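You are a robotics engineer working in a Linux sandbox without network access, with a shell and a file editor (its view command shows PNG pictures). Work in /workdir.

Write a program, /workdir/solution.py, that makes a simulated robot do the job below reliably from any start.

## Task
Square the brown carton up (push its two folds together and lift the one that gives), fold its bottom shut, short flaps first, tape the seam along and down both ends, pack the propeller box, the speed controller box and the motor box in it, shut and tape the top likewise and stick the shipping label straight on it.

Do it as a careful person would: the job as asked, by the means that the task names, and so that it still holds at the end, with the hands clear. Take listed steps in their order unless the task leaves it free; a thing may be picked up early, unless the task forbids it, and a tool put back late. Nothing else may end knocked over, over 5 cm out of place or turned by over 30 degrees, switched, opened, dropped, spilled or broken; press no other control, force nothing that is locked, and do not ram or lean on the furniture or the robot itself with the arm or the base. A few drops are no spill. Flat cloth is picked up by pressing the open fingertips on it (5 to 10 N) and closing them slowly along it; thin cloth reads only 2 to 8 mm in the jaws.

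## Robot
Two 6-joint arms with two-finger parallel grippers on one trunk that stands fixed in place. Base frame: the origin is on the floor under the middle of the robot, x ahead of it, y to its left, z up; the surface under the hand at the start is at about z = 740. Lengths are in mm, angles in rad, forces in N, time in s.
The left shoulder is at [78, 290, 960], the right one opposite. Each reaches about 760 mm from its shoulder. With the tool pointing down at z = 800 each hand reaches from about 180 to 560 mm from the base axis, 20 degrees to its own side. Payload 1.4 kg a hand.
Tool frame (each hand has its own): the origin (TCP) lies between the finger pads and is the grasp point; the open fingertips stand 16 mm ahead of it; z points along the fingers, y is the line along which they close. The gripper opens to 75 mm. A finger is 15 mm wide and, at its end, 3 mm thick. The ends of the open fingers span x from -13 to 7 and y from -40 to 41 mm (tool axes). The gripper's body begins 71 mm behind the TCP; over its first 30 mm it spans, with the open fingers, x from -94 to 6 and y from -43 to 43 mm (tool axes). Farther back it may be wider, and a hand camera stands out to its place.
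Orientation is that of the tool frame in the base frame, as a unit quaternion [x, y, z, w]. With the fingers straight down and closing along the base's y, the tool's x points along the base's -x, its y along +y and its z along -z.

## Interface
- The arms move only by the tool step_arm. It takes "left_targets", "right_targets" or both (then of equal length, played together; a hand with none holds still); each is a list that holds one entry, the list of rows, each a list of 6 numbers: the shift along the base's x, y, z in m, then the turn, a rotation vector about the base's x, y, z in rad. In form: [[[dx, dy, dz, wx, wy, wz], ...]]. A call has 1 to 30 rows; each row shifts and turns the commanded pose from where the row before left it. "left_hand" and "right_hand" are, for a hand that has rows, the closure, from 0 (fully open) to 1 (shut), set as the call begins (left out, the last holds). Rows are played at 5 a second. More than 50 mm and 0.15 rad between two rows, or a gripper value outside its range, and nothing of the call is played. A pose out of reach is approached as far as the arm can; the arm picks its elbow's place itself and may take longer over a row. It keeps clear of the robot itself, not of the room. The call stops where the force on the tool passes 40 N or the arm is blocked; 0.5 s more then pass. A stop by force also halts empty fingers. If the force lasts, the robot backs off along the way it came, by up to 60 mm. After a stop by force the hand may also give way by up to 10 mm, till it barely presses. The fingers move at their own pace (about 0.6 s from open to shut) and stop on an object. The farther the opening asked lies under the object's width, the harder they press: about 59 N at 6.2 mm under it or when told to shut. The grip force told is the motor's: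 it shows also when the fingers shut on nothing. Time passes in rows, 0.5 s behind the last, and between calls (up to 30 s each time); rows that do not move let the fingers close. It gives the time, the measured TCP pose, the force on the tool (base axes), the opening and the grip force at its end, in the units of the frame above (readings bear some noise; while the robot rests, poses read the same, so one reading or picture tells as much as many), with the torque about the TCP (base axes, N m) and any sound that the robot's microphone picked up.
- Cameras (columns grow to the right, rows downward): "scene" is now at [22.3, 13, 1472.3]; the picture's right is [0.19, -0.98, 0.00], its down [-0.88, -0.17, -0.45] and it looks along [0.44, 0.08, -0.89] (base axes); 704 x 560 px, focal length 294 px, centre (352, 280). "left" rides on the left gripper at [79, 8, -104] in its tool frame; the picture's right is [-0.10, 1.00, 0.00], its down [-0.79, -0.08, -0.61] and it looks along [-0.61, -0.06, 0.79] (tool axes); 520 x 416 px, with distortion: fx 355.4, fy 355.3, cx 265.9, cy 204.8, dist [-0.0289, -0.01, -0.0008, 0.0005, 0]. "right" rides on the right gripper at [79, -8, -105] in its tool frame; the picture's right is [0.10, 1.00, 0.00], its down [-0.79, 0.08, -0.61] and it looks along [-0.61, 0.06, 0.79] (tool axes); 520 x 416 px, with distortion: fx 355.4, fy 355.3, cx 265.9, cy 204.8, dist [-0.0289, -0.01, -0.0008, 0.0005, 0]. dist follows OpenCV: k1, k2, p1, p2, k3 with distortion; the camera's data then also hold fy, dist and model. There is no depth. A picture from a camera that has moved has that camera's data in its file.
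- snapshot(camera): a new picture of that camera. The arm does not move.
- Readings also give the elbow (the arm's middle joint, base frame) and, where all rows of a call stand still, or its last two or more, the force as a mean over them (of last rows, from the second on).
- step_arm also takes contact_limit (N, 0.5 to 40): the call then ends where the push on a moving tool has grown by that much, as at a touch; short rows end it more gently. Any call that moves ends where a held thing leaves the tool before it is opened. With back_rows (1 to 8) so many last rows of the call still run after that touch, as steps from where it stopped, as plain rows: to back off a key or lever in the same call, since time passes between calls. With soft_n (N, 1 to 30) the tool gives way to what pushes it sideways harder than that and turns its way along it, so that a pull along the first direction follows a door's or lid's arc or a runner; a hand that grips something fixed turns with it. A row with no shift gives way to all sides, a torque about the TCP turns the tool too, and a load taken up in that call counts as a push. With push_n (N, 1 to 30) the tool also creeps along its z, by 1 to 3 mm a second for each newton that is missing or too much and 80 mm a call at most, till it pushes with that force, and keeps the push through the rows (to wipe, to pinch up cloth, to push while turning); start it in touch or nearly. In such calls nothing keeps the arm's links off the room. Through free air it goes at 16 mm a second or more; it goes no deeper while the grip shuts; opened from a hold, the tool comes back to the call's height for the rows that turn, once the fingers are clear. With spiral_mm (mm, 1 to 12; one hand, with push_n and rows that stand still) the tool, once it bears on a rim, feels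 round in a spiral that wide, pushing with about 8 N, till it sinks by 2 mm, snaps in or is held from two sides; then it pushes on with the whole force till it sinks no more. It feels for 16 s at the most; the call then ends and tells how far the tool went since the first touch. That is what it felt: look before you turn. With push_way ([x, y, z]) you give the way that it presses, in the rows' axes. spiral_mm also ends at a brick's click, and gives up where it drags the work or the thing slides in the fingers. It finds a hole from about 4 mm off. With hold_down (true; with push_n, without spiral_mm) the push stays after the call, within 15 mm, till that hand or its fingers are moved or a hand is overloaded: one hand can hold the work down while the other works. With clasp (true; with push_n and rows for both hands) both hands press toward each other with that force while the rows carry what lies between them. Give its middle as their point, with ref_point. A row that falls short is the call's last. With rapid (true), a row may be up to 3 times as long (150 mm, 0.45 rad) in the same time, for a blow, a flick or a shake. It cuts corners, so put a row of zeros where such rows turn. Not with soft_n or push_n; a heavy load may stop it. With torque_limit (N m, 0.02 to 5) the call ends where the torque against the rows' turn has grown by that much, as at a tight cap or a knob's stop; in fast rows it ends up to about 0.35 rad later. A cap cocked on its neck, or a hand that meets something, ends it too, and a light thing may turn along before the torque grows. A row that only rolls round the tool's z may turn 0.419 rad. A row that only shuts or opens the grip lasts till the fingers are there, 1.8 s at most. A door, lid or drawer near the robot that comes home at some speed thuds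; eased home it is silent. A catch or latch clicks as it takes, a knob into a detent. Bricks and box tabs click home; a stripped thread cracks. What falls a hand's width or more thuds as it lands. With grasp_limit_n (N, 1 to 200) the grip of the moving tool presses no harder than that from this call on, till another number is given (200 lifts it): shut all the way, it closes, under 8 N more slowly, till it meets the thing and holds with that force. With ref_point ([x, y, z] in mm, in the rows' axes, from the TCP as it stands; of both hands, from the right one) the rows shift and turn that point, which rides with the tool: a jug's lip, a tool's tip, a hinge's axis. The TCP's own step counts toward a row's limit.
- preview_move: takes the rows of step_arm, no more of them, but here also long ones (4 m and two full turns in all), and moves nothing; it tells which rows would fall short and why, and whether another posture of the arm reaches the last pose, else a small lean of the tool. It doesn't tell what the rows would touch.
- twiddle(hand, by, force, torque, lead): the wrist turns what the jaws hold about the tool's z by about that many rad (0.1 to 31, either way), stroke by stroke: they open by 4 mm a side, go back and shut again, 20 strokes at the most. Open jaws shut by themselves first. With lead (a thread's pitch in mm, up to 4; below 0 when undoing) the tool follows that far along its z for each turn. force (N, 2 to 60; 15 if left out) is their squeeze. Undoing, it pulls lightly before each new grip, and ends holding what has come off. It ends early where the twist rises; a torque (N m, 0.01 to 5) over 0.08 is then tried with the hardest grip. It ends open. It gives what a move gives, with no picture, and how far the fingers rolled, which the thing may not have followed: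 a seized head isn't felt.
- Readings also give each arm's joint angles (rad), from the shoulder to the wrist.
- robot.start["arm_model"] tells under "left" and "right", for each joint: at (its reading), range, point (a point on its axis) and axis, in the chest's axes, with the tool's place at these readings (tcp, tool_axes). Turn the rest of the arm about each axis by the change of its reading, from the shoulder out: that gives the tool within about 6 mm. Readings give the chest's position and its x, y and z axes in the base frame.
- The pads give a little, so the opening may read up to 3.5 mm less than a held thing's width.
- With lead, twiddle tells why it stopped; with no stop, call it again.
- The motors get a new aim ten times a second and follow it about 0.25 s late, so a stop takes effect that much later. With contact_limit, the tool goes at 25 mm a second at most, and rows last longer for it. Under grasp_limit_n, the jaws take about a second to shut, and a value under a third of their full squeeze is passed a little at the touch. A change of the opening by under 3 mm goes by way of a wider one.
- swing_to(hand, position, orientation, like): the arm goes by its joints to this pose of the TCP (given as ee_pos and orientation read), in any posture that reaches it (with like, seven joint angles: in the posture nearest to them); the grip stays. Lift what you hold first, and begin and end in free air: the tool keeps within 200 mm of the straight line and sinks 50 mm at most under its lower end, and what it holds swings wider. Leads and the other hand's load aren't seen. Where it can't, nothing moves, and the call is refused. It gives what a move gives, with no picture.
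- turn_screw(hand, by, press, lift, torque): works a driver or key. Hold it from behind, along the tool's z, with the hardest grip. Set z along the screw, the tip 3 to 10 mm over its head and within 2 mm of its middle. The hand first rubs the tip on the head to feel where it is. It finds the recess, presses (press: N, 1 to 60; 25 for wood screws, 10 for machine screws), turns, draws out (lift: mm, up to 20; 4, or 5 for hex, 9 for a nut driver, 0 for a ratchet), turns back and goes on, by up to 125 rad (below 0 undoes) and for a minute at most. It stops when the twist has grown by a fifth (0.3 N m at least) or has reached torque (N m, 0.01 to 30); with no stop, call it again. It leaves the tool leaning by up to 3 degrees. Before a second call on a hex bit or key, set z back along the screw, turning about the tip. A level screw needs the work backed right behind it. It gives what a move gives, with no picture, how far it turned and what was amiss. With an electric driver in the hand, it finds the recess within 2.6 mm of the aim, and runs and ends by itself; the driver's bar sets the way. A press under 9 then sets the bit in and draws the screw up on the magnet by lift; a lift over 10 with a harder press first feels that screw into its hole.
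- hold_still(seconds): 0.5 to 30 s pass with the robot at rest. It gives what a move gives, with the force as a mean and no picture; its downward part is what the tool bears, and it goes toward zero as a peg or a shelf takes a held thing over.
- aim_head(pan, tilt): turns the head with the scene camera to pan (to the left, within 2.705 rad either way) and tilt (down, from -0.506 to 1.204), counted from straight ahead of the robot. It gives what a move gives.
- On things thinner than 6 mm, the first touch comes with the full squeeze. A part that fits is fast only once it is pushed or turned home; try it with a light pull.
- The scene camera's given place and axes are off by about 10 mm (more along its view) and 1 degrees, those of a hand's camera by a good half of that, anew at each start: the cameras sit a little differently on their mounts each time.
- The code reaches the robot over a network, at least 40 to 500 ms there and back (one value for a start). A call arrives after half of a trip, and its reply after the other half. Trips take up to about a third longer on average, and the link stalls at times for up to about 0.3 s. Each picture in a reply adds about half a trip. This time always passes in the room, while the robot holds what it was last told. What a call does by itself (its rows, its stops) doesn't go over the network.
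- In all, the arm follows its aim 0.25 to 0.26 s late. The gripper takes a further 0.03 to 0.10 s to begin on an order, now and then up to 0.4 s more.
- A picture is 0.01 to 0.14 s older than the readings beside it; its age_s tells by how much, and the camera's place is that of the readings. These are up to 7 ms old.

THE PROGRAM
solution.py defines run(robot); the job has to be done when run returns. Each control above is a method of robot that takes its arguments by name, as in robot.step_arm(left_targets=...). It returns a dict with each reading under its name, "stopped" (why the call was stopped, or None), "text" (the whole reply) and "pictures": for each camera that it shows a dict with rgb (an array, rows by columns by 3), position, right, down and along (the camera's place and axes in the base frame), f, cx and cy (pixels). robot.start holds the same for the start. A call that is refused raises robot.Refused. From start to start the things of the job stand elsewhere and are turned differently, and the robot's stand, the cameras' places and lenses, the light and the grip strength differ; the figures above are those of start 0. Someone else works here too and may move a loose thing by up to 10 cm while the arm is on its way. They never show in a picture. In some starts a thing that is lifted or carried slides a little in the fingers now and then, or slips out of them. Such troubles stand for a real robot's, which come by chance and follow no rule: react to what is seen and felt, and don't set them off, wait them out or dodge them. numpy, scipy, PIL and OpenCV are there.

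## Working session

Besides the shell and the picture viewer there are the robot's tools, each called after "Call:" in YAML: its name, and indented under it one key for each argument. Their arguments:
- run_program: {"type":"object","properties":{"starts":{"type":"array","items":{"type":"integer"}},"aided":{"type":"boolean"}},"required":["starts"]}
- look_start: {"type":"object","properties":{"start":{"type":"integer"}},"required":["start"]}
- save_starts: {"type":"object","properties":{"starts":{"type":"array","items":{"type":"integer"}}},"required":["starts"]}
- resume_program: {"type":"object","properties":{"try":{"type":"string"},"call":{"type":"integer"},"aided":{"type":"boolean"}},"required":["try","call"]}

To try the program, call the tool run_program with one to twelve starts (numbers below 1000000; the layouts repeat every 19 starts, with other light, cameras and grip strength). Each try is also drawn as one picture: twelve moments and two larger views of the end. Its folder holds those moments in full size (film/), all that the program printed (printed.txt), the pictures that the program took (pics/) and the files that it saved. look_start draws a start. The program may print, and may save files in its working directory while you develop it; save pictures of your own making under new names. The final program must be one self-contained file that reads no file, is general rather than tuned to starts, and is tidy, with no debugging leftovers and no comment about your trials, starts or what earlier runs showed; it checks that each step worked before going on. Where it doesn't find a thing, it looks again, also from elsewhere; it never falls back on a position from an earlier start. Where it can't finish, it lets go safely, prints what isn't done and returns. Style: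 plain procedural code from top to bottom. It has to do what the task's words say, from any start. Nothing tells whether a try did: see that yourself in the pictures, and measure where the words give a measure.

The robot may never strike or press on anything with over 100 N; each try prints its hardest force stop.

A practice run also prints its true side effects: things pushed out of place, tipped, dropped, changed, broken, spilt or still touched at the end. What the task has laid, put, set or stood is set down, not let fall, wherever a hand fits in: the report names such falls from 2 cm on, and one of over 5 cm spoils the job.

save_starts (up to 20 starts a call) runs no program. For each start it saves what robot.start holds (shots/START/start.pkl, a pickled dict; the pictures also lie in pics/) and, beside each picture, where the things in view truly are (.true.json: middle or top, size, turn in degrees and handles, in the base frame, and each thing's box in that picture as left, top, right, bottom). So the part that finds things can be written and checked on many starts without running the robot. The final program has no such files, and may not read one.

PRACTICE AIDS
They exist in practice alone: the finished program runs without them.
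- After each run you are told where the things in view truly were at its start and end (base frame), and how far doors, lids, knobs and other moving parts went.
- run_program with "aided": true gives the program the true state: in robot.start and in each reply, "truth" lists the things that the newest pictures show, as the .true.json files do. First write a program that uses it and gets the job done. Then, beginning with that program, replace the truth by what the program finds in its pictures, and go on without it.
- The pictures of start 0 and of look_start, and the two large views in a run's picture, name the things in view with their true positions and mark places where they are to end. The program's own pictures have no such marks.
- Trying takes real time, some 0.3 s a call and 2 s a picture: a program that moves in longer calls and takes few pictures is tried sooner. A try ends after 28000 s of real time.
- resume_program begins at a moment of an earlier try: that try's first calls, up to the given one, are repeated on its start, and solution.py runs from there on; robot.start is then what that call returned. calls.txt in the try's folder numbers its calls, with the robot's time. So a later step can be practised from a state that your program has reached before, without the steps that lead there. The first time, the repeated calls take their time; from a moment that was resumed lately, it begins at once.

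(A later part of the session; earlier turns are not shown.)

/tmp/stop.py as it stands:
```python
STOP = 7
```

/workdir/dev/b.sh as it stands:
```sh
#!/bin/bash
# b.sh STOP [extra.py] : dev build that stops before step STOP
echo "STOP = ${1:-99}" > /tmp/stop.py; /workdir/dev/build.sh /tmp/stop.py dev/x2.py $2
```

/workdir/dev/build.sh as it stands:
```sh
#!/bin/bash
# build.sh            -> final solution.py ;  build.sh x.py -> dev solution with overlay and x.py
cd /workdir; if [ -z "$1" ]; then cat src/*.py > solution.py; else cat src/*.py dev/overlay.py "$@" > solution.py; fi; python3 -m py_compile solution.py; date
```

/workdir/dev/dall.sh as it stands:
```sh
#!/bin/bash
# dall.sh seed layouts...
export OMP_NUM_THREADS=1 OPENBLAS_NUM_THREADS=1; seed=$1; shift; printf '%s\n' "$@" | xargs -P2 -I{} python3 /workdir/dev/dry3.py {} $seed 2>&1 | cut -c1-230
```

```bash
cd /workdir; cat src/j_carton.py
```

```text
# ------------------------------------------------------------------ moving the carton

# For a quarter turn the hands tilt the carton in the air, set its edge down and let it roll on.
LIFT, TILT_IN_AIR, LAST_TILT = 22, 60, 80
GRIP_OFFSET = {FLAT: (-12, 0, 18), INVERTED: (-25, 0, 10), LYING: (-22, 0, 18), UPRIGHT: (0, 0, 20)}


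def work(*poses, **options):
    """Move the hands through poses that are given about the carton's place."""
    move(**options, **{hand: [placed(pose[hand], pose.get('place', world.carton.place)) for pose in poses]
                       for hand in HANDS if hand in poses[0]})


def approach(pose):
    """Travel to a pose close to the carton, and check that the carton is still there."""
    travel(**{hand: placed(pose[hand], world.carton.place) for hand in HANDS if hand in pose})
    make_sure_of_carton()


def hovering(pose, back, up=0):
    return {key: backed(value, back, up) if key in HANDS else value for key, value in pose.items()}


def lag(hand):
    """By how much a hand falls short of its goal, about the carton's place."""
    return Rz(-world.carton.place[2]) @ (world.arms[hand].goal.p - measured(hand).p)


def is_lifted(carton, turn):
    """The carton is lifted to turn it, and when it stands as an open tube, which sliding would skew."""
    return turn or (carton.turns % 2 and carton.flaps[:4].max() < 60)


def rolling_shift(carton, tilt):
    """How far behind its place a tilted carton has to be to roll down into that place."""
    slabs, landing = carton_slabs(carton._replace(place=ZERO)), max(tilt, TILT_IN_AIR)
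    shift = (slabs[:4, :, 2].mean() - TABLE) * (sin(landing) - 1) - slabs[..., 0].max() * cos(landing)
    return shift * min(tilt / TILT_IN_AIR, 1) * AHEAD


def sliding_goal(hand, carton, pitch, lean, out):
    """Shut fingertips against a fold of the flat carton, or against an end wall of the square one."""
    R = tool(0, pitch, SIDE[hand] * lean)
    if carton.wall < 60:
        reach = LENGTH / 2 + WIDTH / 2 * cos(carton.wall)
        height = TABLE + tip_depth(R, UP) + (hand == 'right') * WIDTH * sin(carton.wall - 2) * (carton.wall > 7)
    else:
        reach = LENGTH / 2 + CARD
        height = carton_slabs(carton)[:4, :, 2].mean() + (15 if carton.turns == UPRIGHT else 0)
    return Goal(height * UP - (reach + tip_depth(R, LEFT) + out) * SIDE[hand] * LEFT, R, TIP)


def lifting_goal(hand, carton, pitch, lean, out, tilt):
    """Open fingertips against an end wall of the tilted carton."""
    walls = carton_slabs(carton._replace(place=ZERO, turns=carton.turns + tilt / 90))[:4]
    p = walls.mean((0, 1)) + Ry(tilt) @ GRIP_OFFSET[carton.turns] + rolling_shift(carton, tilt)
    R = tool(0, pitch - min(tilt, TILT_IN_AIR), SIDE[hand] * lean, SIDE[hand] * 90)
    return Goal(p - (LENGTH / 2 + CARD + out) * SIDE[hand] * LEFT, R, HEEL, 52.0)


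def clasp_goal(hand, carton, style, tilt=0, out=0, up=0, squeeze=0, down=0):
    lifted, pitch, lean = style
    goal = lifting_goal(hand, carton, pitch, lean, out, tilt) if lifted else sliding_goal(hand, carton, pitch, lean, out)
    return shifted(goal, up * UP, force=squeeze * SIDE[hand] * LEFT - down * UP)


def standing_off(carton):
    return {'out': 12, 'up': 40} if carton.wall < 60 else {'out': 26, 'up': 15}


def carrying(carton, turn=0):
    """The job of taking the carton between both hands to a place, maybe with a quarter turn."""
    lift = LIFT * is_lifted(carton, turn)
    if turn:
        pitches, leans = (46, 52, 40, 58, 34, 64, 28, 70, 22, 78), [50]
    elif carton.wall < 60:   # fingertips that point the way they go dig into the table
        pitches, leans = (0, 12) if carton.place[0] < 420 else (0, 12, 25, 40), (0, 15, -15)
    elif lift:
        pitches, leans = (30, 15, 45, 0, 60), [50]
    else:
        pitches, leans = (15, 30, 45, 0), (35, 50)
    styles = [(lift, pitch, lean) for lean in leans for pitch in pitches]
    stages = [(0, 0, 0), (1, turn * LAST_TILT, 0)] + [(share, turn * share * TILT_IN_AIR, lift)
                                                      for share in (1, 0.5, 0)[:2 + bool(lift)]]

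    def poses(hand, style):
        return ([{hand: clasp_goal(hand, carton, style, tilt, up=up, squeeze=4), 'share': share}
                 for share, tilt, up in stages]
                + [{hand: clasp_goal(hand, carton, style, tilt, **standing_off(carton)), 'share': share}
                   for share, tilt, up in stages[:2]])
    body = [{'body': carton_body(carton._replace(turns=carton.turns + tilt / 90),
                                 rolling_shift(carton, tilt) + up * UP), 'share': share}
            for share, tilt, up in [(1, 90 * turn, 0), (1, turn * TILT_IN_AIR, 0)] + stages[3:]]
    return [{style: poses(hand, style) for style in styles} for hand in HANDS] + [{None: body}]


def turning(carton):
    return carrying(carton, 1)


def plan_carry(job, places, turn=0):
    """The carton as it will stand at the best of some places for a job, and the ease of that place."""
    carton = world.carton
    after = carton._replace(turns=(carton.turns + turn) % 4)
    easy = job_ease(job(after), places) * (places[:, 0] > min(world.front, 285) + 45 + 35 * (after.turns % 2))
    if (easy > 0).any():
        easy[easy > 0] = np.minimum(easy[easy > 0], job_ease(carrying(carton, turn), places[easy > 0], carton.place) + 0.1)
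    place, easy = choose(places, easy)
    return after._replace(place=place), easy


def clear_way(job, places, turn):
    """Choose where to take the carton and clear the way; gives it as it will stand, and the styles."""
    for _ in range(6):
        carton = world.carton
        after, easy = plan_carry(job, places, turn)
        if easy < 0.15:
            after, easy = plan_carry(carrying, TURNING_PLACES if turn else (places + carton.place) / 2, turn)
        if easy < 0.15:
            break
        styles, room = best_styles(carrying(carton, turn), after.place, carton.place)
        if not make_room(np.vstack([room, best_styles(job(after), after.place)[1]])):
            return after, styles
        survey()
    raise Trouble('there is no place for the carton')


def catch_up():
    """Aim beyond by as much as the drag of the carton has held the hands back."""
    R, sideways = Rz(world.carton.place[2]), (lag('left') + lag('right'))[1] / 2
    short = {hand: R @ [lag(hand)[0], sideways, 0] for hand in HANDS}
    if 5 < max(norm(by) for by in short.values()) < 45:
        move(step=5, rest=2, **{hand: shifted(world.arms[hand].goal, short[hand]) for hand in HANDS})


def carry(job, places, turn=0):
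    """Take the carton, with a quarter turn or none, to a place that is cleared for a job."""
    after, styles = clear_way(job, places, turn)
    carton, tilt = world.carton, turn * LAST_TILT

    def pose(share, *args, **options):
        both = {hand: clasp_goal(hand, carton, style, *args, **options) for hand, style in zip(HANDS, styles)}
        return {**both, 'place': carton.place + share * (after.place - carton.place)}

    # The fingertips bear lightly on the table beside the flat carton, lest they ride over it.
    lift, bearing = LIFT * is_lifted(carton, turn), 1.0 * (carton.wall < 7)
    squeeze = 5 if lift else 3 if carton.wall < 60 else 4.5
    approach(pose(0, **standing_off(carton)))
    work(pose(0, out=10, up=6 * bearing), rest=2)
    settle(*HANDS, within=3)
    if bearing:
        work(pose(0, out=10, down=bearing), step=3, rest=2)
    work(pose(0, squeeze=1, down=bearing), step=4, rest=2)
    work(pose(0, squeeze=squeeze, down=bearing), rest=2)
    if abs(lag('left')[1] - lag('right')[1]) > 20:
        raise Trouble('the hands do not hold the carton')
    world.maybe = [after]
    held = {'up': lift, 'squeeze': squeeze, 'down': -0.5 if lift else bearing}
    work(*[pose(share, turn * share * TILT_IN_AIR, **held) for share in np.linspace(0, 1, 10)],
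         step=10, turn=3.5, rest=2)
    world.carton, world.maybe = after, [carton]
    if lift:
        work(pose(1, turn * TILT_IN_AIR, squeeze=squeeze), step=5, rest=2)
    else:
        catch_up()
    if turn:
        work(*[pose(1, angle, squeeze=3, down=1) for angle in np.linspace(TILT_IN_AIR, tilt, 4)], step=5, rest=2)
    work(pose(1, tilt), pose(1, tilt, out=10, up=6 * bearing), step=5)
    work(pose(1, tilt, **standing_off(carton)))
    world.maybe = []
    park()
    world.maybe = [carton]
    survey()


def stands_well(job, places, moves):
    """Whether the carton is well enough placed for a job; less is asked after each move."""
    easy = job_ease(job(world.carton), world.carton.place[None])[0]
    return easy > 0.8 or easy > max(0.1, plan_carry(job, places)[1] - 0.25 - 0.2 * moves)


def arrange(job, places):
    """Bring the carton to where a job can be done and clear the way; gives the styles to do it in."""
    moves = 0
    for _ in range(8):
        if stands_well(job, places, moves):
            styles, room = best_styles(job(world.carton), world.carton.place)
            if not make_room(room):
                return styles
            survey()
        elif moves < 4:
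            carry(job, places)
            moves += 1
    raise Trouble('there is no place for the carton')


def turn_to(turns, job, places):
    """Roll the carton away from the robot by quarter turns, to end at a place for a job."""
    for _ in range(6):
        if world.carton.turns == turns:
            return
        aim = (job, places) if (world.carton.turns + 1) % 4 == turns else (turning, TURNING_PLACES)
        if plan_carry(*aim, 1)[1] < 0.5:
            arrange(turning, TURNING_PLACES)
        carry(*aim, 1)
    raise Trouble('the carton does not stand as it should')


# ------------------------------------------------------------------ squaring

def fold_pose(carton, yaws, wall, push=0, down=(0, 0), out=0):
    """The left hand as a stop at the left fold, and the right one at the fold that rises."""
    left = np.array([0, LENGTH / 2 + WIDTH / 2 * cos(carton.wall), TABLE + CARD])
    right = left - (LENGTH + WIDTH * cos(wall)) * LEFT + WIDTH * sin(wall) * UP
    force = push * unit(left - right)
    return {'left': Goal(left + (4 + out) * LEFT - CARD * UP, tool(yaws[0], 0, -48), np.array([-3.0, 3, 16]),
                         0.0, -force[1] * LEFT - down[0] * UP),
            'right': Goal(right - out * LEFT, tool(yaws[1], 0, 45), np.array([-3.0, 6, 16]),
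                          6.0, force - down[1] * UP),
            'body': carton_body(carton._replace(wall=wall), (left + right) / 2 * LEFT)}


def squaring(carton):
    def poses(key, yaw):
        way = [fold_pose(carton, (yaw, yaw), wall, push, (4, 0)) for wall, push in ((2, 10), (60, 6), (110, 5))]
        way.append(hovering(fold_pose(carton, (yaw, yaw), 2, out=8), 0, 25))
        way.append(hovering(way[0], 60) if key == 'left' else fold_pose(carton, (yaw, yaw), 135, down=(0, 5)))
        return [{key: pose[key]} for pose in way]
    offset = WIDTH / 2 * cos(carton.wall) * LEFT
    return ([{yaw: poses(key, yaw) for yaw in yaws}
             for key, yaws in (('left', (15, 0, 28, 42)), ('right', (0, -12, -22)), ('body', (0,)))]
            + [{style: [{**pose, 'offset': offset} for pose in poses] for style, poses in part.items()}
               for part in carrying(carton._replace(wall=90.0))])


def square_up():
    """Push the folds together, lift the right one and bend it well past square, as it springs back."""
    if world.carton.wall > 78:
        return
    yaws = arrange(squaring, SQUARING_PLACES)
    carton = world.carton

    def pose(*args, **options):
        return fold_pose(carton, yaws, *args, **options)

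    def shape(wall):
        shift = WIDTH / 2 * (cos(carton.wall) - cos(wall)) * LEFT
        return carton._replace(place=carton.place + Rz(carton.place[2]) @ shift, wall=wall)

    def press(walls, forces):
        work(*[{'right': pose(wall, down=(0, force))['right'], 'place': carton.place}
               for wall, force in zip(walls, forces)], rest=2)

    def unyielded():
        """How much farther apart the hands are than their goals."""
        return (norm(measured('left').p - measured('right').p)
                - norm(world.arms['left'].goal.p - world.arms['right'].goal.p))

    flat = carton.wall < 7
    wall = 2 if flat else carton.wall
    approach(hovering(pose(wall, out=8), 0, 25))
    work(pose(wall, out=8), step=5, rest=2)
    settle(*HANDS, within=3)
    # The leaning fingertips bear down before they push, or they would rise over the folds.
    work(pose(wall, 0, (2.5, flat), out=8), rest=2)
    work(pose(wall, 1, (3.5, 1.5 * flat)), pose(wall, 3.5, (4.5, 2.5 * flat)), step=3, rest=3)
    work(pose(wall, 7, (5, 2 * flat)), rest=2)
    world.maybe = [shape(wall) for wall in range(15, 100, 15)]
    if wall < 22:   # the card stays straight up to a certain push, and then gives all at once
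        at_first = unyielded()
        work(pose(max(wall, 9), 9, (5, 0)), pose(max(wall, 16), 11, (5, 0)), step=4)
        for push in np.arange(11, 17, 1.4):
            work(pose(26, push, (push / 2.2, 0)), step=4, rest=3)
            if unyielded() < at_first + 3:
                break
        else:
            work(pose(wall, 3, (4, 1)), step=6)
            raise Trouble('the fold does not give')
    for wall, push in ((34, 8.5), (45, 6.5), (60, 6), (75, 5.5), (90, 5), (110, 5)):
        if wall > carton.wall:
            if abs(lag('left')[1] - lag('right')[1]) > 30 or abs(lag('right')[2]) > 25:
                raise Trouble('a hand has slipped off its fold')
            work(pose(wall, push, (4, 0)), step=6, rest=2)

    work(pose(114, 1, (2, 6)), step=8)
    work({'left': pose(114)['left']}, {'left': backed(pose(114)['left'], 60)})
    world.carton, world.maybe = shape(114), []
    park(left=5)
    world.maybe = [shape(wall) for wall in (60, 75, 90)]
    press(range(120, 139, 6), (6, 5.5, 5, 4.5))
    wait(5)   # a crease sets the better the longer it is held
    press(range(130, 76, -9), (3.5, 4, 4, 4, 3, 3))
    press([80], [0])
    move(right=backed(world.arms['right'].goal, 15, 15))
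    world.carton = shape(88)
    survey()
    if world.carton.wall <= 78:
        raise Trouble('the carton has sprung back')


# ------------------------------------------------------------------ folding the flaps

def upper_flaps(carton):
    """Which flaps are the upper ones: the two short ones by hand, and the near and the far long one."""
    if carton.turns == INVERTED:
        return {'left': 3, 'right': 1}, (0, 2)
    return {'left': 7, 'right': 5}, (6, 4)


def on_flap(carton, index, angle, radius):
    """The middle of a flap, so far from its hinge, and the direction in which it shuts."""
    flap = carton_slabs(with_flaps(carton, [index], angle)._replace(place=ZERO))[4 + index]
    return (flap[0] + flap[5]) / 2 + radius * unit(flap[2] - flap[0]), unit(flap[0] - flap[1])


def short_flap_goal(hand, carton, pitch, angle, push=1, out=0):
    p, shutting = on_flap(carton, upper_flaps(carton)[0][hand], angle, 59)
    R = tool(0, pitch, SIDE[hand] * 31, SIDE[hand] * 90)
    return Goal(p - (CARD / 2 + tip_depth(R, shutting) + out) * shutting, R, TIP, 0.0,
                push * np.interp(angle, (0, 18, 110, 138), (0.5, 5, 5, 3)) * shutting)


def short_folding(carton):
    def pose(pitch, angle, **options):
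        return {hand: short_flap_goal(hand, carton, pitch, angle, **options) for hand in HANDS}
    return [{pitch: [pose(pitch, 138), pose(pitch, 80), pose(pitch, 0), pose(pitch, 0, push=0, out=25),
                     {'body': carton_body(carton)}] for pitch in (4, -6)}]


def fold_short_flaps():
    """Push both short flaps in at once, well past shut."""
    pitch = arrange(short_folding, FOLDING_PLACES)[0]
    carton, flaps = world.carton, list(upper_flaps(world.carton)[0].values())

    def pose(angle, **options):
        return {hand: short_flap_goal(hand, carton, pitch, angle, **options) for hand in HANDS}

    approach(pose(0, push=0, out=25))
    work(pose(0, push=0, out=10), rest=2)
    settle(*HANDS, within=3)
    world.maybe = [with_flaps(carton, flaps, angle) for angle in (0, 40, 80)]
    for angles in np.array_split(np.arange(-2, 139, 10), 3):
        work(*[pose(angle) for angle in angles], step=6, rest=2)
    wait(22)
    behind = max(norm(lag(hand)) for hand in HANDS)
    work(*[pose(angle, push=0) for angle in range(126, 65, -12)])
    work(pose(66, push=0, out=25))
    if behind > 20:
        raise Trouble('a short flap has not given way')
    world.carton, world.maybe = with_flaps(carton, flaps, 86), [carton]
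    survey()
    if world.carton.flaps[flaps].min() <= 62:
        raise Trouble('the short flaps do not stay down')


def pinch_pose(carton, index, angle, bearing=0, jaws=0.0):
    """The left fingers, which come along a long flap from its end and lean with it."""
    p = on_flap(carton, index, angle, 50)[0]
    down = bearing * (7.2 if carton.turns == INVERTED else 5.5)   # the empty carton tips more easily
    return {'left': Goal(p + 85 * LEFT, tool(0, angle * np.sign(p[0]), -74, -90), ZERO, jaws, -down * UP)}


def standing_flaps(carton):
    """The long flaps that are not yet bent far enough for one hand to press both down."""
    return [index for index in upper_flaps(carton)[1] if carton.flaps[index] < 31]


def long_folding(carton):
    poses = [{'body': carton_body(carton)}]
    for index in standing_flaps(carton):
        poses += [pinch_pose(carton, index, 72, 1), pinch_pose(carton, index, 0, 1),
                  hovering(pinch_pose(carton, index, 0, jaws=34.0), 65),
                  hovering(pinch_pose(carton, index, 44, jaws=24.0), 65)]
    return [{None: poses}]


def bend_long_flaps():
    """Pinch each long flap and bend it in."""
    for index in standing_flaps(world.carton):
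        arrange(long_folding, FOLDING_PLACES)
        carton, first = world.carton, max(world.carton.flaps[index], 0)

        def pose(*args, **options):
            return pinch_pose(carton, index, *args, **options)

        approach(hovering(pose(first, jaws=34.0), 65))
        work(pose(first, jaws=34.0), rest=2)
        grip('left', 0.0)
        world.maybe = [with_flaps(carton, [index], 39)]
        work(pose(first, 1))
        for angles in np.split(np.linspace(first, 72, 13)[1:], 6):
            work(*[pose(angle, 1) for angle in angles], turn=2.3)
            if norm(lag('left')) > 18:
                raise Trouble('a long flap does not give way')
        wait(4)
        work(pose(62, 0.8), pose(52, 0.4), pose(44, 0.1), turn=3.5)
        grip('left', 24.0)
        work(hovering(pose(44, jaws=24.0), 65))
        world.carton, world.maybe = world.maybe[0], [carton]
        survey()
        if index in standing_flaps(world.carton):
            raise Trouble('a long flap does not stay bent')
```

```bash
cd /workdir; cat src/k_taping.py
```

```text
# ------------------------------------------------------------------ taping

TAPING_GRASP = gun_grasp(15, 180)
GUN_UPRIGHT = np.array([[0, 0, -1], [0, -1, 0], [-1, 0, 0.0]])
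HOLD_DOWN = 11.0


def top_of(carton):
    return carton_slabs(carton)[:4, :, 2].max() + CARD / 2


def roller_goal(carton, along, height, tilt, push=0, down=0):
    """The gun's roller so far along the seam and over the top, with its handle tilted ahead."""
    held = holding('tape gun', TAPING_GRASP)
    return held._replace(p=np.array([0, along, top_of(carton) + height]), R=Rx(-tilt) @ GUN_UPRIGHT @ held.R,
                         point=(GUN_ROLLER + GUN_HEIGHT * UP - held.p) @ held.R, force=push * LEFT - down * UP)


def straddle_goal(carton, angle, down=0, push=0):
    """The left fingers, one on each long flap, as those stand at an angle."""
    height = top_of(carton) + 7.5 * sin(42) + 55 * cos(angle) + CARD / 2 * (sin(angle) - 1)
    jaws = min(2 * (71.8 - 55 * sin(angle) + CARD / 2 * cos(angle)), 75)
    return Goal(np.array([0, 65, height]), tool(0, 0, -42, -90), TIP, jaws, push * LEFT - down * UP)


def steady_goal(carton, down=0, push=0):
    """The left fingers on the far edge of the top, out of the gun's way."""
    return Goal(np.array([58, 60, top_of(carton)]), tool(-140, 50), HEEL, 0.0, push * LEFT - down * UP)


def taping(carton):
    def pose(left, *roller):
        return {'left': left, 'right': roller_goal(carton, *roller)}
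    first, second = straddle_goal(carton, 90, HOLD_DOWN), steady_goal(carton, HOLD_DOWN)
    return [{None: [pose(second, 117, -45, 56, -5.5), pose(first, -117, -45, -25, 5.5),
                    pose(second, 150, -30, 45), pose(second, 117, -45, 32, -4),
                    pose(backed(straddle_goal(carton, 36), 0, 50), -145, 30, -15),
                    pose(first, -135, -45, -25), pose(first, -40, 10, 0, 1, 7),
                    pose(backed(second, 0, 40), -40, 10, 0, 1, 7), pose(second, 30, 10, 20, 1, 7),
                    pose(second, 88, 10, 50, 0, 7), {'body': carton_body(carton)}]}]


def ready_gun():
    """Lay the gun where it is out of the way and can be taken up for taping."""
    for tries in range(6):
        seek('tape gun')
        easy = grasp_ease('tape gun', 'right', TAPING_GRASP, world.places['tape gun'][None])[0]
        if easy > (0.25 if tries else 0.5):
            return
        if not put_aside('tape gun', carton_body(world.carton) + [*world.carton.place[:2], 0, 100]) and easy <= 0.25:
            drag('tape gun')
    raise Trouble('the tape gun cannot be taken up')


def roll(*stops, **options):
    work(*[{'right': roller_goal(world.carton, *stop)} for stop in stops], **options)


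def hold(*goals, **options):
    work(*[{'left': goal} for goal in goals], **options)


def check_roller(stretch):
    """The roller has kept to its track, and tape has been heard to come off the roll on this stretch."""
    if 'rip' in world.heard:
        world.taped.add(stretch)
    if norm(lag('right')) > 16:
        raise Trouble('the roller has left its track on the ' + stretch)
    if stretch not in world.taped:
        raise Trouble('the tape does not stick to the ' + stretch)
    world.heard = []


def hold_flaps_down():
    """Press both long flaps shut with the left fingers, while the gun waits at the right end."""
    carton = world.carton
    flaps = list(upper_flaps(carton)[1])
    first = max(carton.flaps[flaps].min(), 36)
    approach({'left': backed(straddle_goal(carton, first), 0, 50), 'right': roller_goal(carton, -145, 30, -15)})
    hold(backed(straddle_goal(carton, first), 0, 3), rest=2)
    world.maybe = [with_flaps(carton, flaps, 90)]
    for angle in (45, 55, 65, 75, 90):
        if angle > first or angle == 90:
            hold(straddle_goal(carton, angle, HOLD_DOWN * sin(angle)), step=6, rest=2)
            if norm(lag('left')) > 30:
                raise Trouble('a finger has missed its flap')
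    if abs(lag('left')[2]) > 10:
        raise Trouble('the long flaps do not lie shut')


def tape_right_end():
    carton = world.carton
    roll((-135, -45, -25), step=12, rest=3)
    settle('right')
    roll((-118, -45, -25), step=5)
    world.heard = []
    work(*[{'left': straddle_goal(carton, 90, HOLD_DOWN, push), 'right': roller_goal(carton, -117, -45, -25, press)}
           for push, press in ((0, 2), (-2.5, 5.5))], rest=3)
    roll((-117, -15, -25, 5.5), step=5, rest=2)
    check_roller('right end')
    work({'left': straddle_goal(carton, 90, HOLD_DOWN), 'right': roller_goal(carton, -117, -13, -25, 1)})


def tape_along_seam():
    """Start the tape on the top, where it then holds the flaps; move the left hand aside and roll on."""
    carton = world.carton
    roll((-119, 8, -22), (-116, 24, -18), (-93, 22, -12), step=4, rest=2)
    settle('right')
    if lag('right')[1] > 6:
        raise Trouble('the roller does not get onto the top')
    roll((-93, 11, -12), (-93, 10, -12, 0.5, 2), (-93, 10, -12, 1, 7), step=4, rest=3)
    roll((-70, 10, -5, 1, 7), (-40, 10, 0, 1, 7), step=5, rest=2)
    check_roller('seam')

    hold(straddle_goal(carton, 90), rest=2)
    hold(backed(straddle_goal(carton, 90), 30, 25), step=6)
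    world.carton, world.maybe = world.maybe[0], [carton]
    travel(left=placed(backed(steady_goal(carton), 0, 40), carton.place))
    hold(backed(steady_goal(carton), 0, 1), step=8, rest=2)
    hold(steady_goal(carton, HOLD_DOWN), rest=2)
    roll((-10, 10, 8, 1, 7), (30, 10, 20, 1, 7), (60, 10, 35, 1, 7), (88, 10, 50, 0, 7), step=5, turn=3, rest=2)
    check_roller('seam')


def tape_left_end():
    """Roll down the end, and tilt the gun back until its blade cuts the tape."""
    carton = world.carton
    world.arms['right'].trim = np.zeros(6)
    roll((92, 10, 52, 0, 1), (112, 14, 55), (123, 6, 56), (121, -10, 56), step=4, rest=2)
    settle('right')
    world.heard = []
    work(*[{'left': steady_goal(carton, HOLD_DOWN, push), 'right': roller_goal(carton, 117, -10, 56, press, 0.5)}
           for push, press in ((0, -2), (2.5, -5.5))], rest=3)
    roll((117, -45, 56, -5.5, 0.5), step=4, rest=2)
    check_roller('left end')
    for tilt in (48, 40, 32, 26):
        if 'snap' not in world.heard:
            roll((117, -45, tilt, -4), turn=2.3, rest=2)
    work({'left': steady_goal(carton, HOLD_DOWN), 'right': roller_goal(carton, 121, -45, 38)})
    roll((150, -30, 45), step=8)
    hold(steady_goal(carton), backed(steady_goal(carton), 20, 40), step=8)
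    park(left=5)
    roll((150, 50, 40))


def check_tape(view):
    """All along the seam, the top has to be of a deeper colour than on both sides of it."""
    carton = world.carton

    def colour(xs, ys):
        uv = project(view, at_place(grid(xs, ys, [top_of(carton)]), carton.place)).astype(np.float32)
        red, _, blue = cv2.remap(view.image, uv[None], None, cv2.INTER_LINEAR)[0].mean(0)
        return red / blue

    for along in range(-98, 98, 14):
        ys = np.arange(along, along + 14)
        if colour(np.arange(-14, 15), ys) < 1.35 * colour(np.r_[-60:-34, 34:60], ys):
            raise Trouble('the tape does not cover the whole seam')


def tape_seam():
    bend_long_flaps()
    ready_gun()
    arrange(taping, TAPING_PLACES)
    seek('tape gun')
    pick('tape gun', 'right', TAPING_GRASP)
    hold_flaps_down()
    tape_right_end()
    tape_along_seam()
    tape_left_end()
    put('tape gun', 'right', *world.arms['right'].taken)
    check_tape(survey())
    world.taped = set()


# ------------------------------------------------------------------ packing

# For each box, in the order of packing: its middle across and along the carton, how far ahead of
# it and how deep the fingertips hold it, and the hand's pitch and lean. The hand with its camera
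# is nearly as long as the carton and the wrist has to clear the far flap, which leaves little choice.
STOWAGE = {'propeller box': (40, 0, 10, 14, 5, 19),
           'speed controller box': (-18, -59, 22, 12, -18, -2),
           'motor box': (-21, 18, -13, 12, 0, -6)}
BETWEEN_ARMS = grid((280, 340), (40, 110), [TABLE], [65])


def stowing_grasp(name, yaw):
    ahead, depth, pitch = STOWAGE[name][2:5]
    return box_grasp(name, yaw, pitch, ahead, depth)


def stow_goal(name, way_round, height=0):
    """A box in the hand, so high over its place in the carton."""
    across, along, _, _, _, lean = STOWAGE[name]
    held = holding(name, stowing_grasp(name, 0))
    lean = np.interp(height, (110, 180), (lean, max(lean, 10)))
    R = Ry(-lean) @ Rz(90 * way_round)
    floor = TABLE + 2 * CARD + BOXES[name][1] / 2 * abs(sin(lean))
    p = [across, way_round * along, floor] + R @ (held.p - TABLE * UP)
    p[0] -= across * min(height / 160, 1)
    return held._replace(p=p + height * UP, R=R @ held.R)


def packing(carton):
    """The stowage may be turned end for end, until the first box is in."""
    ways_round = [world.way_round] if world.packed else [-1, 1]
    walls = carton_slabs(carton._replace(place=ZERO))
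    return [{way_round: [{'right': stow_goal(name, way_round, height), 'walls': walls}
                         for name in STOWAGE if name not in world.packed for height in (0, 110, 180)]
             for way_round in ways_round}, {None: [{'body': carton_body(carton)}]}]


def lies_in_carton(name, view):
    """Whether a view down into the carton shows a box's colour there."""
    inside = silhouette(view, [carton_slabs(world.carton)[:4].reshape(-1, 3)])
    seen = cv2.erode((shows(view, BOX_COLOURS[name]) & inside).astype(np.uint8), np.ones((3, 3))).sum()
    world.quality = seen / inside.sum()
    return seen > 0.002 * inside.sum()


def stowing_ease(name, places):
    """The ease of taking a box from some places as it has to be held for stowing, by grasp and place."""
    return np.array([grasp_ease(name, 'right', stowing_grasp(name, yaw), places) for yaw in box_yaws(name)])


def take_for_stowing(name):
    """Pick a box up with the right hand; if need be, first lay it out for that between the arms."""
    for tries in range(7):
        seek(name)
        easy = stowing_ease(name, world.places[name][None])[:, 0]
        if easy.max() > (0.25 if tries else 0.5):
            return pick(name, 'right', stowing_grasp(name, box_yaws(name)[easy.argmax()]))
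        spots = spots_for(name)
        if not relocate(name, spots, np.clip(stowing_ease(name, spots).max(0) - 0.35, 0, 0.8)):
            if easy.max() < 0.25 and not any(put_aside(other, BETWEEN_ARMS) for other in loose_things()
                                             if other != name and apart(BETWEEN_ARMS, other) < 0):
                drag(name)
    raise Trouble('the %s is out of reach' % name)


def pack_box(name):
    world.way_round = way_round = arrange(packing, PACKING_PLACES)[0]
    take_for_stowing(name)

    jaws = BOXES[name][1] + 8
    approach({'right': stow_goal(name, way_round, 180)})
    settle('right', within=3)
    check_hold('right')
    work(*[{'right': stow_goal(name, way_round, height)} for height in (160, 110, 40)], step=12)
    let_go('right', placed(stow_goal(name, way_round), world.carton.place), jaws)
    world.packed = world.packed + [name]
    work(*[{'right': stow_goal(name, way_round, height)._replace(jaws=jaws, cargo=NOTHING)}
           for height in (40, 110, 160, 180)], step=15, rest=3)
    if not lies_in_carton(name, take('right')):
        world.packed = world.packed[:-1]
        raise Trouble('the %s is not in the carton' % name)
    survey()


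def pack():
    if world.carton.place[1] > PACKING_PLACES[:, 1].max() + 15:
        carry(packing, PACKING_PLACES)
    for name in STOWAGE:
        if name not in world.packed:
            pack_box(name)


# ------------------------------------------------------------------ labelling

def label_goal(style, height=2, jaws=0.0):
    """The fingers at the label's near end, in a frame that lies at that end and runs along it."""
    yaw, pitch, roll = style
    return Goal(np.array([16.0, 0, height]), tool(yaw, pitch, 0, roll), TIP, jaws)


def with_label(goal):
    spheres = np.array([[ahead, 0, 0] for ahead in (25, 60)]) @ goal.R + TIP
    return goal._replace(cargo=Cargo('label', 0.0, 0.0, ZERO, np.c_[spheres, [30, 30]]))


def peeling(style):
    """Up to the label, round its end, and up and back with it; about the feeder's place."""
    goal = shifted(label_goal(style, jaws=30.0), LABEL_END)
    return [shifted(goal, [-45, 0, 50]), shifted(goal, [-34, 0, 0]), goal] + [
        shifted(goal, by, jaws=0.0) for by in ([-4, 0, 13], [-14, 0, 38], [-29, 0, 68], [-45, 0, 105])]


def label_place(hand, side):
    """Where the label's near end is to lie: lengthwise on the top, beside the seam."""
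    return np.array([side * 31, -SIDE[hand] * 50, SIDE[hand] * 90])


def laying_pose(carton, style, height=6):
    hand, grasp, side, _ = style
    goal = label_goal(grasp, top_of(carton) + height)
    return {hand: placed(with_label(goal) if height > 20 else goal, label_place(hand, side))}


def pressing_pose(carton, style, along, across=0, height=0, down=0):
    hand, _, side, (yaw, pitch) = style
    R = tool(yaw, pitch)
    goal = Goal(np.array([along, across, top_of(carton) + tip_depth(R, UP) + height]), R, TIP, 0.0, -down * UP)
    return {OTHER[hand]: placed(goal, label_place(hand, side))}


def label_grasps():
    """The few best ways to take the label off the feeder, or the way in which it is held."""
    if world.label_grasp:
        return [world.label_grasp]
    grasps = [(hand, (yaw, pitch, roll)) for hand in HANDS for yaw in (0, -25, 25) for pitch in (60, 48)
              for roll in (90, -90)]
    eases = [ease([{hand: goal} for goal in peeling(grasp)], world.places['label feeder'][None],
                  obstacles('label feeder', 'carton'))[0] for hand, grasp in grasps]
    scores = [min(easy, 1) - abs(grasp[0]) / 100 - (60 - grasp[1]) / 50
              for easy, (hand, grasp) in zip(eases, grasps)]
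    return [grasps[i] for i in np.argsort(scores)[::-1][:3] if scores[i] > max(scores) - 0.35]


def labelling(carton):
    grasps = label_grasps()
    styles = [(hand, grasp, side, press) for hand, grasp in grasps for side in (1, -1)
              for press in ((150, 25), (-150, 25), (-100, 25), (100, 25))]
    at_feeder = room_of([{hand: goal} for hand, grasp in grasps for goal in peeling(grasp)[:3]],
                        world.places['label feeder'])
    return [{style: [{**laying_pose(carton, style), **pressing_pose(carton, style, 76, down=5)},
                     laying_pose(carton, style, 80), pressing_pose(carton, style, 10, height=40),
                     hovering(laying_pose(carton, style), 70)] for style in styles},
            {None: [{'body': carton_body(carton), 'walls': carton_slabs(carton._replace(place=ZERO)),
                     'clear of': at_feeder + [0, 0, 0, 10]}]}]


def white_share(view, solid):
    marks = whiteness(view)[silhouette(view, [solid])]
    return (marks > 0).sum() / max((marks != 0).sum(), 1)


def take_label():
    """Pinch the label where it stands out from the feeder, and peel it off."""
    seek('label feeder')
    hand, grasp = arrange(labelling, LABELLING_PLACES)[0][:2]
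    seek('label feeder')
    place = world.places['label feeder']
    way = [placed(goal, place) for goal in peeling(grasp)]
    travel(**{hand: way[0]})
    seen = find(take('scene'), 'label feeder', place, least=0.15)
    if seen is not None and norm(seen[:2] - place[:2]) > 25:
        raise Trouble('the feeder has been moved')
    move(rest=2, **{hand: way[1]})
    settle(hand)
    move(step=8, rest=3, **{hand: way[2]})
    if norm(lag(hand)) > 10:
        raise Trouble('the fingers do not get to the label')
    grip(hand, 0.0)
    move(step=5, **{hand: way[3:-1] + [with_label(way[-1])]})
    world.label_grasp = hand, grasp
    if white_share(survey(), at_place(LABEL, place)) > 0.5:
        world.label_grasp = None
        move(**{hand: world.arms[hand].goal._replace(jaws=30.0, cargo=NOTHING)})
        raise Trouble('the label is still on the feeder')


def lay_label():
    """Lower the label onto the top, pin its far end with the other hand, and let go of it."""
    carton = world.carton
    world.label_style = style = best_styles(labelling(carton), carton.place)[0][0]
    hand = style[0]
    approach(laying_pose(carton, style, 80))
    work(laying_pose(carton, style, 40), rest=2)
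    settle(hand)
    work(laying_pose(carton, style), step=5, rest=2)
    travel(**{OTHER[hand]: placed(pressing_pose(carton, style, 76, height=40)[OTHER[hand]], carton.place)})
    work(pressing_pose(carton, style, 76), step=8, rest=2)
    work(pressing_pose(carton, style, 76, down=5), rest=3)
    goal = world.arms[hand].goal._replace(jaws=15.0, cargo=NOTHING)
    back = Rz(carton.place[2]) @ (-SIDE[hand] * LEFT)
    move(rest=3, **{hand: shifted(goal, 6 * UP)})
    move(step=5, **{hand: [shifted(goal, 6 * UP + 25 * back), shifted(goal, 40 * UP + 60 * back)]})
    work(pressing_pose(carton, style, 76), pressing_pose(carton, style, 76, height=40))
    survey()


def label_on_carton(view):
    """Where the label's near end lies on the carton's top, and how it is turned there."""
    carton, (hand, _, side, _) = world.carton, world.label_style
    shape = block((0, 100), (-30, 30), [top_of(carton)])

    def laid(place):
        return at_place(at_place(shape, place), carton.place)
    score = scorer(view, whiteness(view), laid(label_place(hand, side)), 50)
    place = climb(lambda place: score([laid(place)]), label_place(hand, side), (8, 8, 6))[0]
    if white_share(view, laid(place)) < 0.7:
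        raise Trouble('the label does not lie on the top')
    return place


def press_label():
    """Press the label down in its middle and at its corners, and check that it lies straight."""
    carton, style = world.carton, world.label_style
    approach(pressing_pose(carton, style, 45, height=40))
    for along, across in ((45, 0), (88, -18), (88, 18), (12, -18), (12, 18)):
        work(*[pressing_pose(carton, style, along, across, height, down)
               for height, down in ((12, 0), (0, 0), (0, 5), (0, 5), (0, 5), (0, 0), (12, 0))], step=8)
    work(pressing_pose(carton, style, 12, 18, 50))
    if abs(wrap(label_on_carton(survey())[2], 90)) > 8:
        raise Trouble('the label is not straight')
```

```bash
cd /workdir; (timeout 3000 dev/dall.sh 1 14 10 0 1 2 3 4 5 6 7 8 9 11 12 13 15 16 17 18 > /tmp/dall_out.txt 2>&1 &) ; cat dev/overlay.py dev/x2.py; cat dev/dry3.py
```

```text
# ================================================================== DEV OVERLAY
import pickle, os, traceback, time as _time, copy, sys
np.set_printoptions(precision=1, suppress=True, linewidth=200)
_out = open('out.txt', 'w')
def log(*a): _out.write(' '.join(map(str, a)) + '\n'); _out.flush()
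dev = SimpleNamespace(n=0, truth={}, seen={}, log=[], views=0, dry=False)
class Recorder:
    def __init__(s, robot): s.robot = robot; s.start = robot.start; s.Refused = robot.Refused
    def __getattr__(s, name):
        def call(**kw):
            r = getattr(s.robot, name)(**kw); dev.n += 1
            if name == 'snapshot': dev.seen = {t['name']: t for t in r.get('truth', [])}; dev.truth.update(dev.seen)
            if r.get('heard'): log('      HEARD', r['heard'])
            for l in r.get('text', '').split('\n'):
                if 'out of reach' in l or 'leant' in l or l.startswith('stopped'): log('      !!', l.replace('out of reach, approached as far as the arm can', '')[:160])
            dev.log.append((dev.n, name, kw, {k: v for k, v in r.items() if k != 'pictures'}, {h: (a.sent.copy(), a.wanted.copy(), a.drift.copy(), a.trim.copy(), a.goal.cargo.name) for h, a in world.arms.items()}))
            return r
        return call
def plain(x):
    if isinstance(x, tuple) and hasattr(x, '_fields'): return {'_t': type(x).__name__, **{k: plain(v) for k, v in x._asdict().items()}}
    if isinstance(x, SimpleNamespace): return {'_t': 'SimpleNamespace', **{k: plain(v) for k, v in vars(x).items() if k not in ('robot',)}}
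    if isinstance(x, dict): return {k: plain(v) for k, v in x.items() if k not in ('pictures',)}
    if isinstance(x, list): return [plain(v) for v in x]
    if isinstance(x, tuple): return tuple(plain(v) for v in x)
    return x
def unplain(x):
    if isinstance(x, list): return [unplain(v) for v in x]
    if isinstance(x, tuple): return tuple(unplain(v) for v in x)
    if isinstance(x, dict):
        d = {k: unplain(v) for k, v in x.items() if k != '_t'}
        return globals()[x['_t']](**d) if '_t' in x else d
    return x
_take = take
def take(camera):
    v = _take(camera); os.makedirs('views', exist_ok=True); dev.views += 1; v.n = dev.n
    if not dev.dry:
        d = {k: x for k, x in vars(v).items() if k in ('camera', 'read_p', 'read_R', 'f', 'centre', 'dist', 'arms', 'q', 'load', 'p', 'R', 'n')}
        pickle.dump({'view': d, 'png': cv2.imencode('.png', v.rgb)[1], 'truth': dev.seen, 'world': plain(world)}, open('views/%04d_%s.pkl' % (dev.n, camera), 'wb'))
    return v
def felt(h):
    a = world.arms[h]; q = readings(h); links = chain(h, q)
    t = STIFFNESS * (a.sent - q - a.trim - (FRICTION + LOAD_FRICTION * np.abs(joint_load(h, q, a.goal))) * a.drift) - outer_torques(links, a.goal._replace(force=ZERO))
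    A = np.array([torques(links, links[0] + links[1] @ a.goal.point, e) for e in np.eye(3)]).T; w = 1 / np.array([.3, 1.2, 1.2, .2, .2, .2])
    return np.linalg.lstsq(A * w[:, None], t * w, rcond=None)[0]
_play = play
def play(paths, goals, rest):
    try: _play(paths, goals, rest)
    finally:
        f = sys._getframe(1)
        while f.f_code.co_name in ('move', 'run', 'travel', 'grip', '<lambda>') and f.f_back: f = f.f_back
        for h in paths:
            g, m = goals[h], measured(h)
            log('%4d %4.0f %s' % (dev.n, world.reply['time'], f.f_code.co_name[:12]), h[0], g.p.round(0), 'e', m.p - g.p, rotvec(m.R @ g.R.T) / DEG, 'F', felt(h), 'w%.0f' % opening(h))
def dump(): pickle.dump(dev.log, open('log.pkl', 'wb'))
def true_place(name):
    t = dev.truth.get({'tape gun': 'red tape gun', 'leaflet': 'carton leaflet'}.get(name, name))
    if not t: return None
    p = np.array([*t['centre'][:2], t['yaw']], float)
    if name in ('label feeder', 'leaflet'): p[2] = wrap(p[2] + 90)
    if name == 'leaflet': p[:2] -= (Rz(p[2]) @ [96.5, 0, 0])[:2]
    return p
WALLS = ('front', 'right', 'back', 'left')
PARTS = [w + ' wall' for w in WALLS] + [w + ' ' + e + ' flap' for e in ('bottom', 'top') for w in WALLS]
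def true_carton(truth, guess):
    idx, cs, wall, flaps, known = [], [], guess.wall, np.array(guess.flaps, float), np.zeros(8, bool)
    for i, n in enumerate(PARTS):
        t = truth.get('brown carton' + (' ' + n if i else ''))
        if t:
            idx.append(i); cs.append(t['centre'])
            if i > 3: flaps[i - 4] = t['now']; known[i - 4] = True
            elif i: wall = 180 - t['now'] if i == 2 else t['now']
    if len(idx) < 2: return None, known, 0
    c = guess._replace(wall=wall, flaps=flaps); s = carton_slabs(c._replace(place=np.zeros(3))).mean(1)[idx]
    r = least_squares(lambda x: (at_place(s, x) - cs).ravel(), np.array(guess.place, float))
    return c._replace(place=r.x), known, np.abs(r.fun).max()


def fmt(c): return 'T%d %s wall %.0f flaps %s' % (c.turns, np.round(c.place, 1), c.wall, np.round(c.flaps).astype(int))
def print(*a): log('PRINT', *a)
_survey = survey
def survey():
    v = _survey(); log('%4d    SEEN' % dev.n, fmt(world.carton), 'q', np.array(world.quality))
    if dev.dry: return v
    c, known, res = true_carton(dev.truth_carton, world.carton)
    if c: log('        TRUE', fmt(c), 'known', ''.join('01'[int(k)] for k in known), 'res %.1f' % res, 'err', world.carton.place - c.place)
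    return v
_take2 = take
def take(camera):
    v = _take2(camera)
    if camera == 'scene': dev.truth_carton = dev.seen
    return v
_find = find
def find(view, name, near=None, least=0.35):
    p = _find(view, name, near, least); t = true_place(name) if {'tape gun': 'red tape gun', 'leaflet': 'carton leaflet'}.get(name, name) in dev.seen else None
    if not dev.dry and (sys._getframe(1).f_code.co_name != 'survey' or p is None or (t is not None and has_moved(p, t, 90))):
        log('%4d    FIND' % dev.n, view.camera, name, p, 'q %.2f' % np.ravel(world.quality)[0], 'err', None if p is None or t is None else np.r_[(p - t)[:2], wrap(p[2] - t[2])])
    return p
def traced(name):
    f = globals()[name]
    def g(*a, **k):
        log('%4d  >> %s' % (dev.n, name), *[x.__name__ if callable(x) else x for x in a if isinstance(x, (str, int, float)) or callable(x) or (isinstance(x, np.ndarray) and x.shape == (3,))])
        r = f(*a, **k)
        if r is not None: log('      << %s' % name, r)
        return r
    globals()[name] = g
for _n in ('drag', 'arrange', 'carry', 'pick', 'put', 'relocate', 'put_aside', 'withdraw', 'hold_flaps_down'): traced(_n)
_lic = lies_in_carton
def lies_in_carton(name, view):
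    r = _lic(name, view); log('      CHECK in carton', name, r, '%.4f' % world.quality); return r
_ws = white_share
def white_share(view, solid):
    r = _ws(view, solid); log('      CHECK white %.2f' % r); return r
_loc = label_on_carton
def label_on_carton(view):
    r = _loc(view); log('      CHECK label', r, [(n, t['centre'], t['yaw']) for n, t in dev.seen.items() if 'label' in n and 'feeder' not in n], world.carton.place); return r
_job_ease = job_ease
def job_ease(job, places, start=None):
    e = _job_ease(job, places, start); log('      ease max %.2f at %s, n>0.7: %d of %d' % (e.max(), places[e.argmax()], (e > .7).sum(), len(e))); return e
_print = print
class Abort(BaseException): pass
def print(*a):
    _print(*a); dev.troubles = getattr(dev, 'troubles', 0) + 1
    if dev.troubles > globals().get('MAX_TROUBLES', 5) or world.reply['time'] > 2300: raise Abort()
def checkpoint(k):
    if dev.dry: return
    world.reply = world.robot.hold_still(seconds=0.5); os.makedirs('ckpt', exist_ok=True)
    pickle.dump({'world': plain(world), 'k': k, 'truth': dev.truth}, open('ckpt/%02d_%04d_%.1f.pkl' % (k, dev.n, world.reply['time']), 'wb'))
    log('CHECKPOINT step %d call %d' % (k, dev.n))
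def restore(path, robot):
    d = pickle.load(open(path, 'rb')); vars(world).update(vars(unplain(d['world']))); world.robot = robot; dev.truth = d['truth']; dev.n = int(os.path.basename(path).split('_')[1])
    log('RESUMED', path); return d['k']
def run(robot):
    import glob
    robot = Recorder(robot); world.arms = {}; first = 0
    try:
        if dev.dry: first = restore(dev.dry, robot)
        elif robot.start['time'] > 1:
            def miss(p): r = pickle.load(open(p, 'rb'))['world']['reply']; return sum(np.abs(np.array(r[h + '_joint angles']) - robot.start[h + '_joint angles']).sum() for h in HANDS) + abs(r['time'] - robot.start['time']) / 100
            paths = [p for p in glob.glob('/workdir/runs/*/ckpt/*.pkl') if abs(float(p[:-4].split('_')[-1]) - robot.start['time']) < 3]
            first = restore(min(sorted(paths)[::-1], key=miss), robot)
        else: dev.truth = {t['name']: t for t in robot.start.get('truth', [])}; start(robot)
        for k, (name, step) in list(enumerate(STEPS))[first:]:
            if k > first: checkpoint(k)
            if k >= STOP: break
            log('STEP', k, name, 'cpu %.0f' % _time.process_time())
            if not attempt(name, step): log('GAVE UP', name); withdraw(); break
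        else: withdraw(); log('ALL DONE')
    except Abort: log('ABORTED')
    except Exception: log(traceback.format_exc())
    log('END time %.0f calls %d cpu %.0f' % (world.reply['time'], dev.n, _time.process_time()))
    if not dev.dry: dump()
"""dry3.py layout [seed]: whole job with ideal arms and eyes; log /tmp/dry/N/out.txt, map /tmp/dry/N/map.png"""
import sys,pickle,os,glob,time,numpy as np
s0=int(sys.argv[1]); seed=int(sys.argv[2]) if len(sys.argv)>2 else 0; D='/tmp/dry/%d'%s0; os.makedirs(D,exist_ok=True); os.chdir(D); STOP=99
exec(compile(''.join(open(f).read() for f in sorted(glob.glob('/workdir/src/*.py'))+['/workdir/dev/overlay.py','/workdir/dev/x2.py','/workdir/dev/top.py']),'all','exec'))
open('all.py','w').write(''.join(open(f).read() for f in sorted(glob.glob('/workdir/src/*.py'))+['/workdir/dev/overlay.py','/workdir/dev/x2.py']))
dev.dry=True; st=pickle.load(open('/workdir/shots/%d/start.pkl'%s0,'rb')); rng=np.random.default_rng(seed); maps=[]
class Robot:
    class Refused(Exception): pass
    def __init__(s): s.start=st; s.r=dict(st)
    def step_arm(s,**k):
        s.r['time']+=.2*max(len(k.get(h+'_targets',[[]])[0]) for h in HANDS)+1; dev.n+=1
        return dict(s.r,heard='rip, rip, rip, snap')
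    def __getattr__(s,n): return lambda **k: dict(s.r)
start(Robot()); dev.width={}; dev.bad=[]
def readings(h): return world.arms[h].wanted
def opening(h): g=world.arms[h].goal; return max(g.jaws,g.cargo.width-1.5,dev.width.get(h,0))
_pick=pick
def pick(name,hand,grasp):
    dev.last=name; dev.width[hand]=holding(name,grasp).cargo.width-1.5; _pick(name,hand,grasp); dev.width={}
def take(camera): dev.views+=1; return SimpleNamespace(camera=camera)
def find(view,name,near=None,least=0): return near
def find_carton(view,beliefs):
    world.quality=0; c=beliefs[0]; maps.append(topmap(world.places,c,title=str(dev.n),k=.28))
    return c._replace(place=c.place+rng.normal(0,1,3)*[4,4,1.5]*(seed>0))
def make_sure_of_carton(): pass
def check_tape(v): pass
def lies_in_carton(*a): return True
def white_share(*a): return 0
def label_on_carton(*a): return ZERO
_p2=play
def play(paths,goals,rest):
    n=max(len(p) for p in paths.values()); S={h:arm_spheres(h,paths[h][np.minimum(np.arange(n),len(paths[h])-1),:6],max(goals[h].jaws,goals[h].cargo.width),goals[h].cargo) if h in paths else spheres_now(h)[None] for h in HANDS}
    _p2(paths,goals,rest); out=[]
    for h in paths:
        for name,so in [(n,solids_of(n,p)) for n,p in world.places.items()]+[('fix',FIXTURES)]:
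            g=gaps(S[h][:,:-2],so).min()
            if g<6 and name!=getattr(dev,'last',0): out.append('%s-%s %.0f'%(h[0],name,g))
        for name,so in (('carton',carton_slabs(world.carton)),('table',TABLE_TOP)):
            g=gaps(S[h][:,4:-2],so).min()
            if g<0: log('         near',h[0],name,'%.0f'%g,np.unravel_index(gaps(S[h][:,4:-2],so).argmin(),S[h][:,4:-2].shape[:2])[1]+4)
    g=sphere_gap(S['left'],S['right']).min()
    if g<10: out.append('arms %.0f'%g)
    if out: log('         HIT',*out); dev.bad+=out
pl,cp=pickle.load(open('/workdir/dev/layouts.pkl','rb'))[s0]; world.places=dict(pl); world.carton=Carton(cp,FLAT,2.0,np.zeros(8)); world.right=min(pl['tape gun'][1]-290,-750)
world.front=max(obstacles('leaflet')[len(FIXTURES):].reshape(-1,3)[:,0].min(),190)
if seed:
    for h in HANDS: world.arms[h].errors=rng.normal(0,1,24)*ARM_ERRORS
t=time.time(); res='OK'; maps.append(topmap(world.places,world.carton,title='start',k=.28))
for k,(name,step) in list(enumerate(STEPS))[1:]:
    log('STEP',k,name)
    try: step()
    except Exception as e: log(traceback.format_exc()); res='FAIL %s: %r'%(name,e); pickle.dump(plain(world),open('world.pkl','wb')); break
_out.flush(); T=open('out.txt').read()
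sys.stdout.write('%d %s cpu %.0f sim %.0f calls %d views %d carries %d picks %d %s\n'%(s0,res,time.time()-t,world.reply['time'],dev.n,dev.views,T.count('>> carry'),T.count('>> pick'),sorted(set(dev.bad))[:6]))
maps.append(topmap(world.places,world.carton,[spheres_now(h) for h in HANDS],title='end',k=.28)); maps+=[maps[0]*0]*(-len(maps)%5)
cv2.imwrite('map.png',np.vstack([np.hstack(maps[i:i+5]) for i in range(0,len(maps),5)])[...,::-1])
```

```bash
cd /workdir; dev/b.sh 7; grep -n "CHECKPOINT" runs/053_start48/out.txt runs/053_start4[47]/out.txt runs/053_start5[16]/out.txt | head -40; ls runs | tail -12
```

```text
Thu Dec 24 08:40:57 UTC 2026
runs/053_start48/out.txt:44:CHECKPOINT step 1 call 68
runs/053_start48/out.txt:129:CHECKPOINT step 2 call 118
runs/053_start48/out.txt:232:CHECKPOINT step 3 call 171
runs/053_start48/out.txt:293:CHECKPOINT step 4 call 198
runs/053_start48/out.txt:319:CHECKPOINT step 5 call 212
runs/053_start48/out.txt:359:CHECKPOINT step 6 call 247
runs/053_start44/out.txt:44:CHECKPOINT step 1 call 69
runs/053_start44/out.txt:80:CHECKPOINT step 2 call 87
runs/053_start44/out.txt:250:CHECKPOINT step 3 call 172
runs/053_start44/out.txt:315:CHECKPOINT step 4 call 200
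runs/053_start44/out.txt:340:CHECKPOINT step 5 call 212
runs/053_start44/out.txt:384:CHECKPOINT step 6 call 247
runs/053_start44/out.txt:558:CHECKPOINT step 7 call 359
runs/053_start44/out.txt:656:CHECKPOINT step 8 call 402
runs/053_start44/out.txt:822:CHECKPOINT step 9 call 530
runs/053_start44/out.txt:845:CHECKPOINT step 10 call 542
runs/053_start47/out.txt:44:CHECKPOINT step 1 call 68
runs/053_start47/out.txt:78:CHECKPOINT step 2 call 85
runs/053_start47/out.txt:277:CHECKPOINT step 3 call 189
runs/053_start51/out.txt:44:CHECKPOINT step 1 call 68
runs/053_start51/out.txt:98:CHECKPOINT step 2 call 100
runs/053_start56/out.txt:44:CHECKPOINT step 1 call 70
runs/053_start56/out.txt:123:CHECKPOINT step 2 call 121
051_start56
051_start57
052_start6
053_start42
053_start44
053_start45
053_start47
053_start48
053_start51
053_start54
053_start56
054_start48
```

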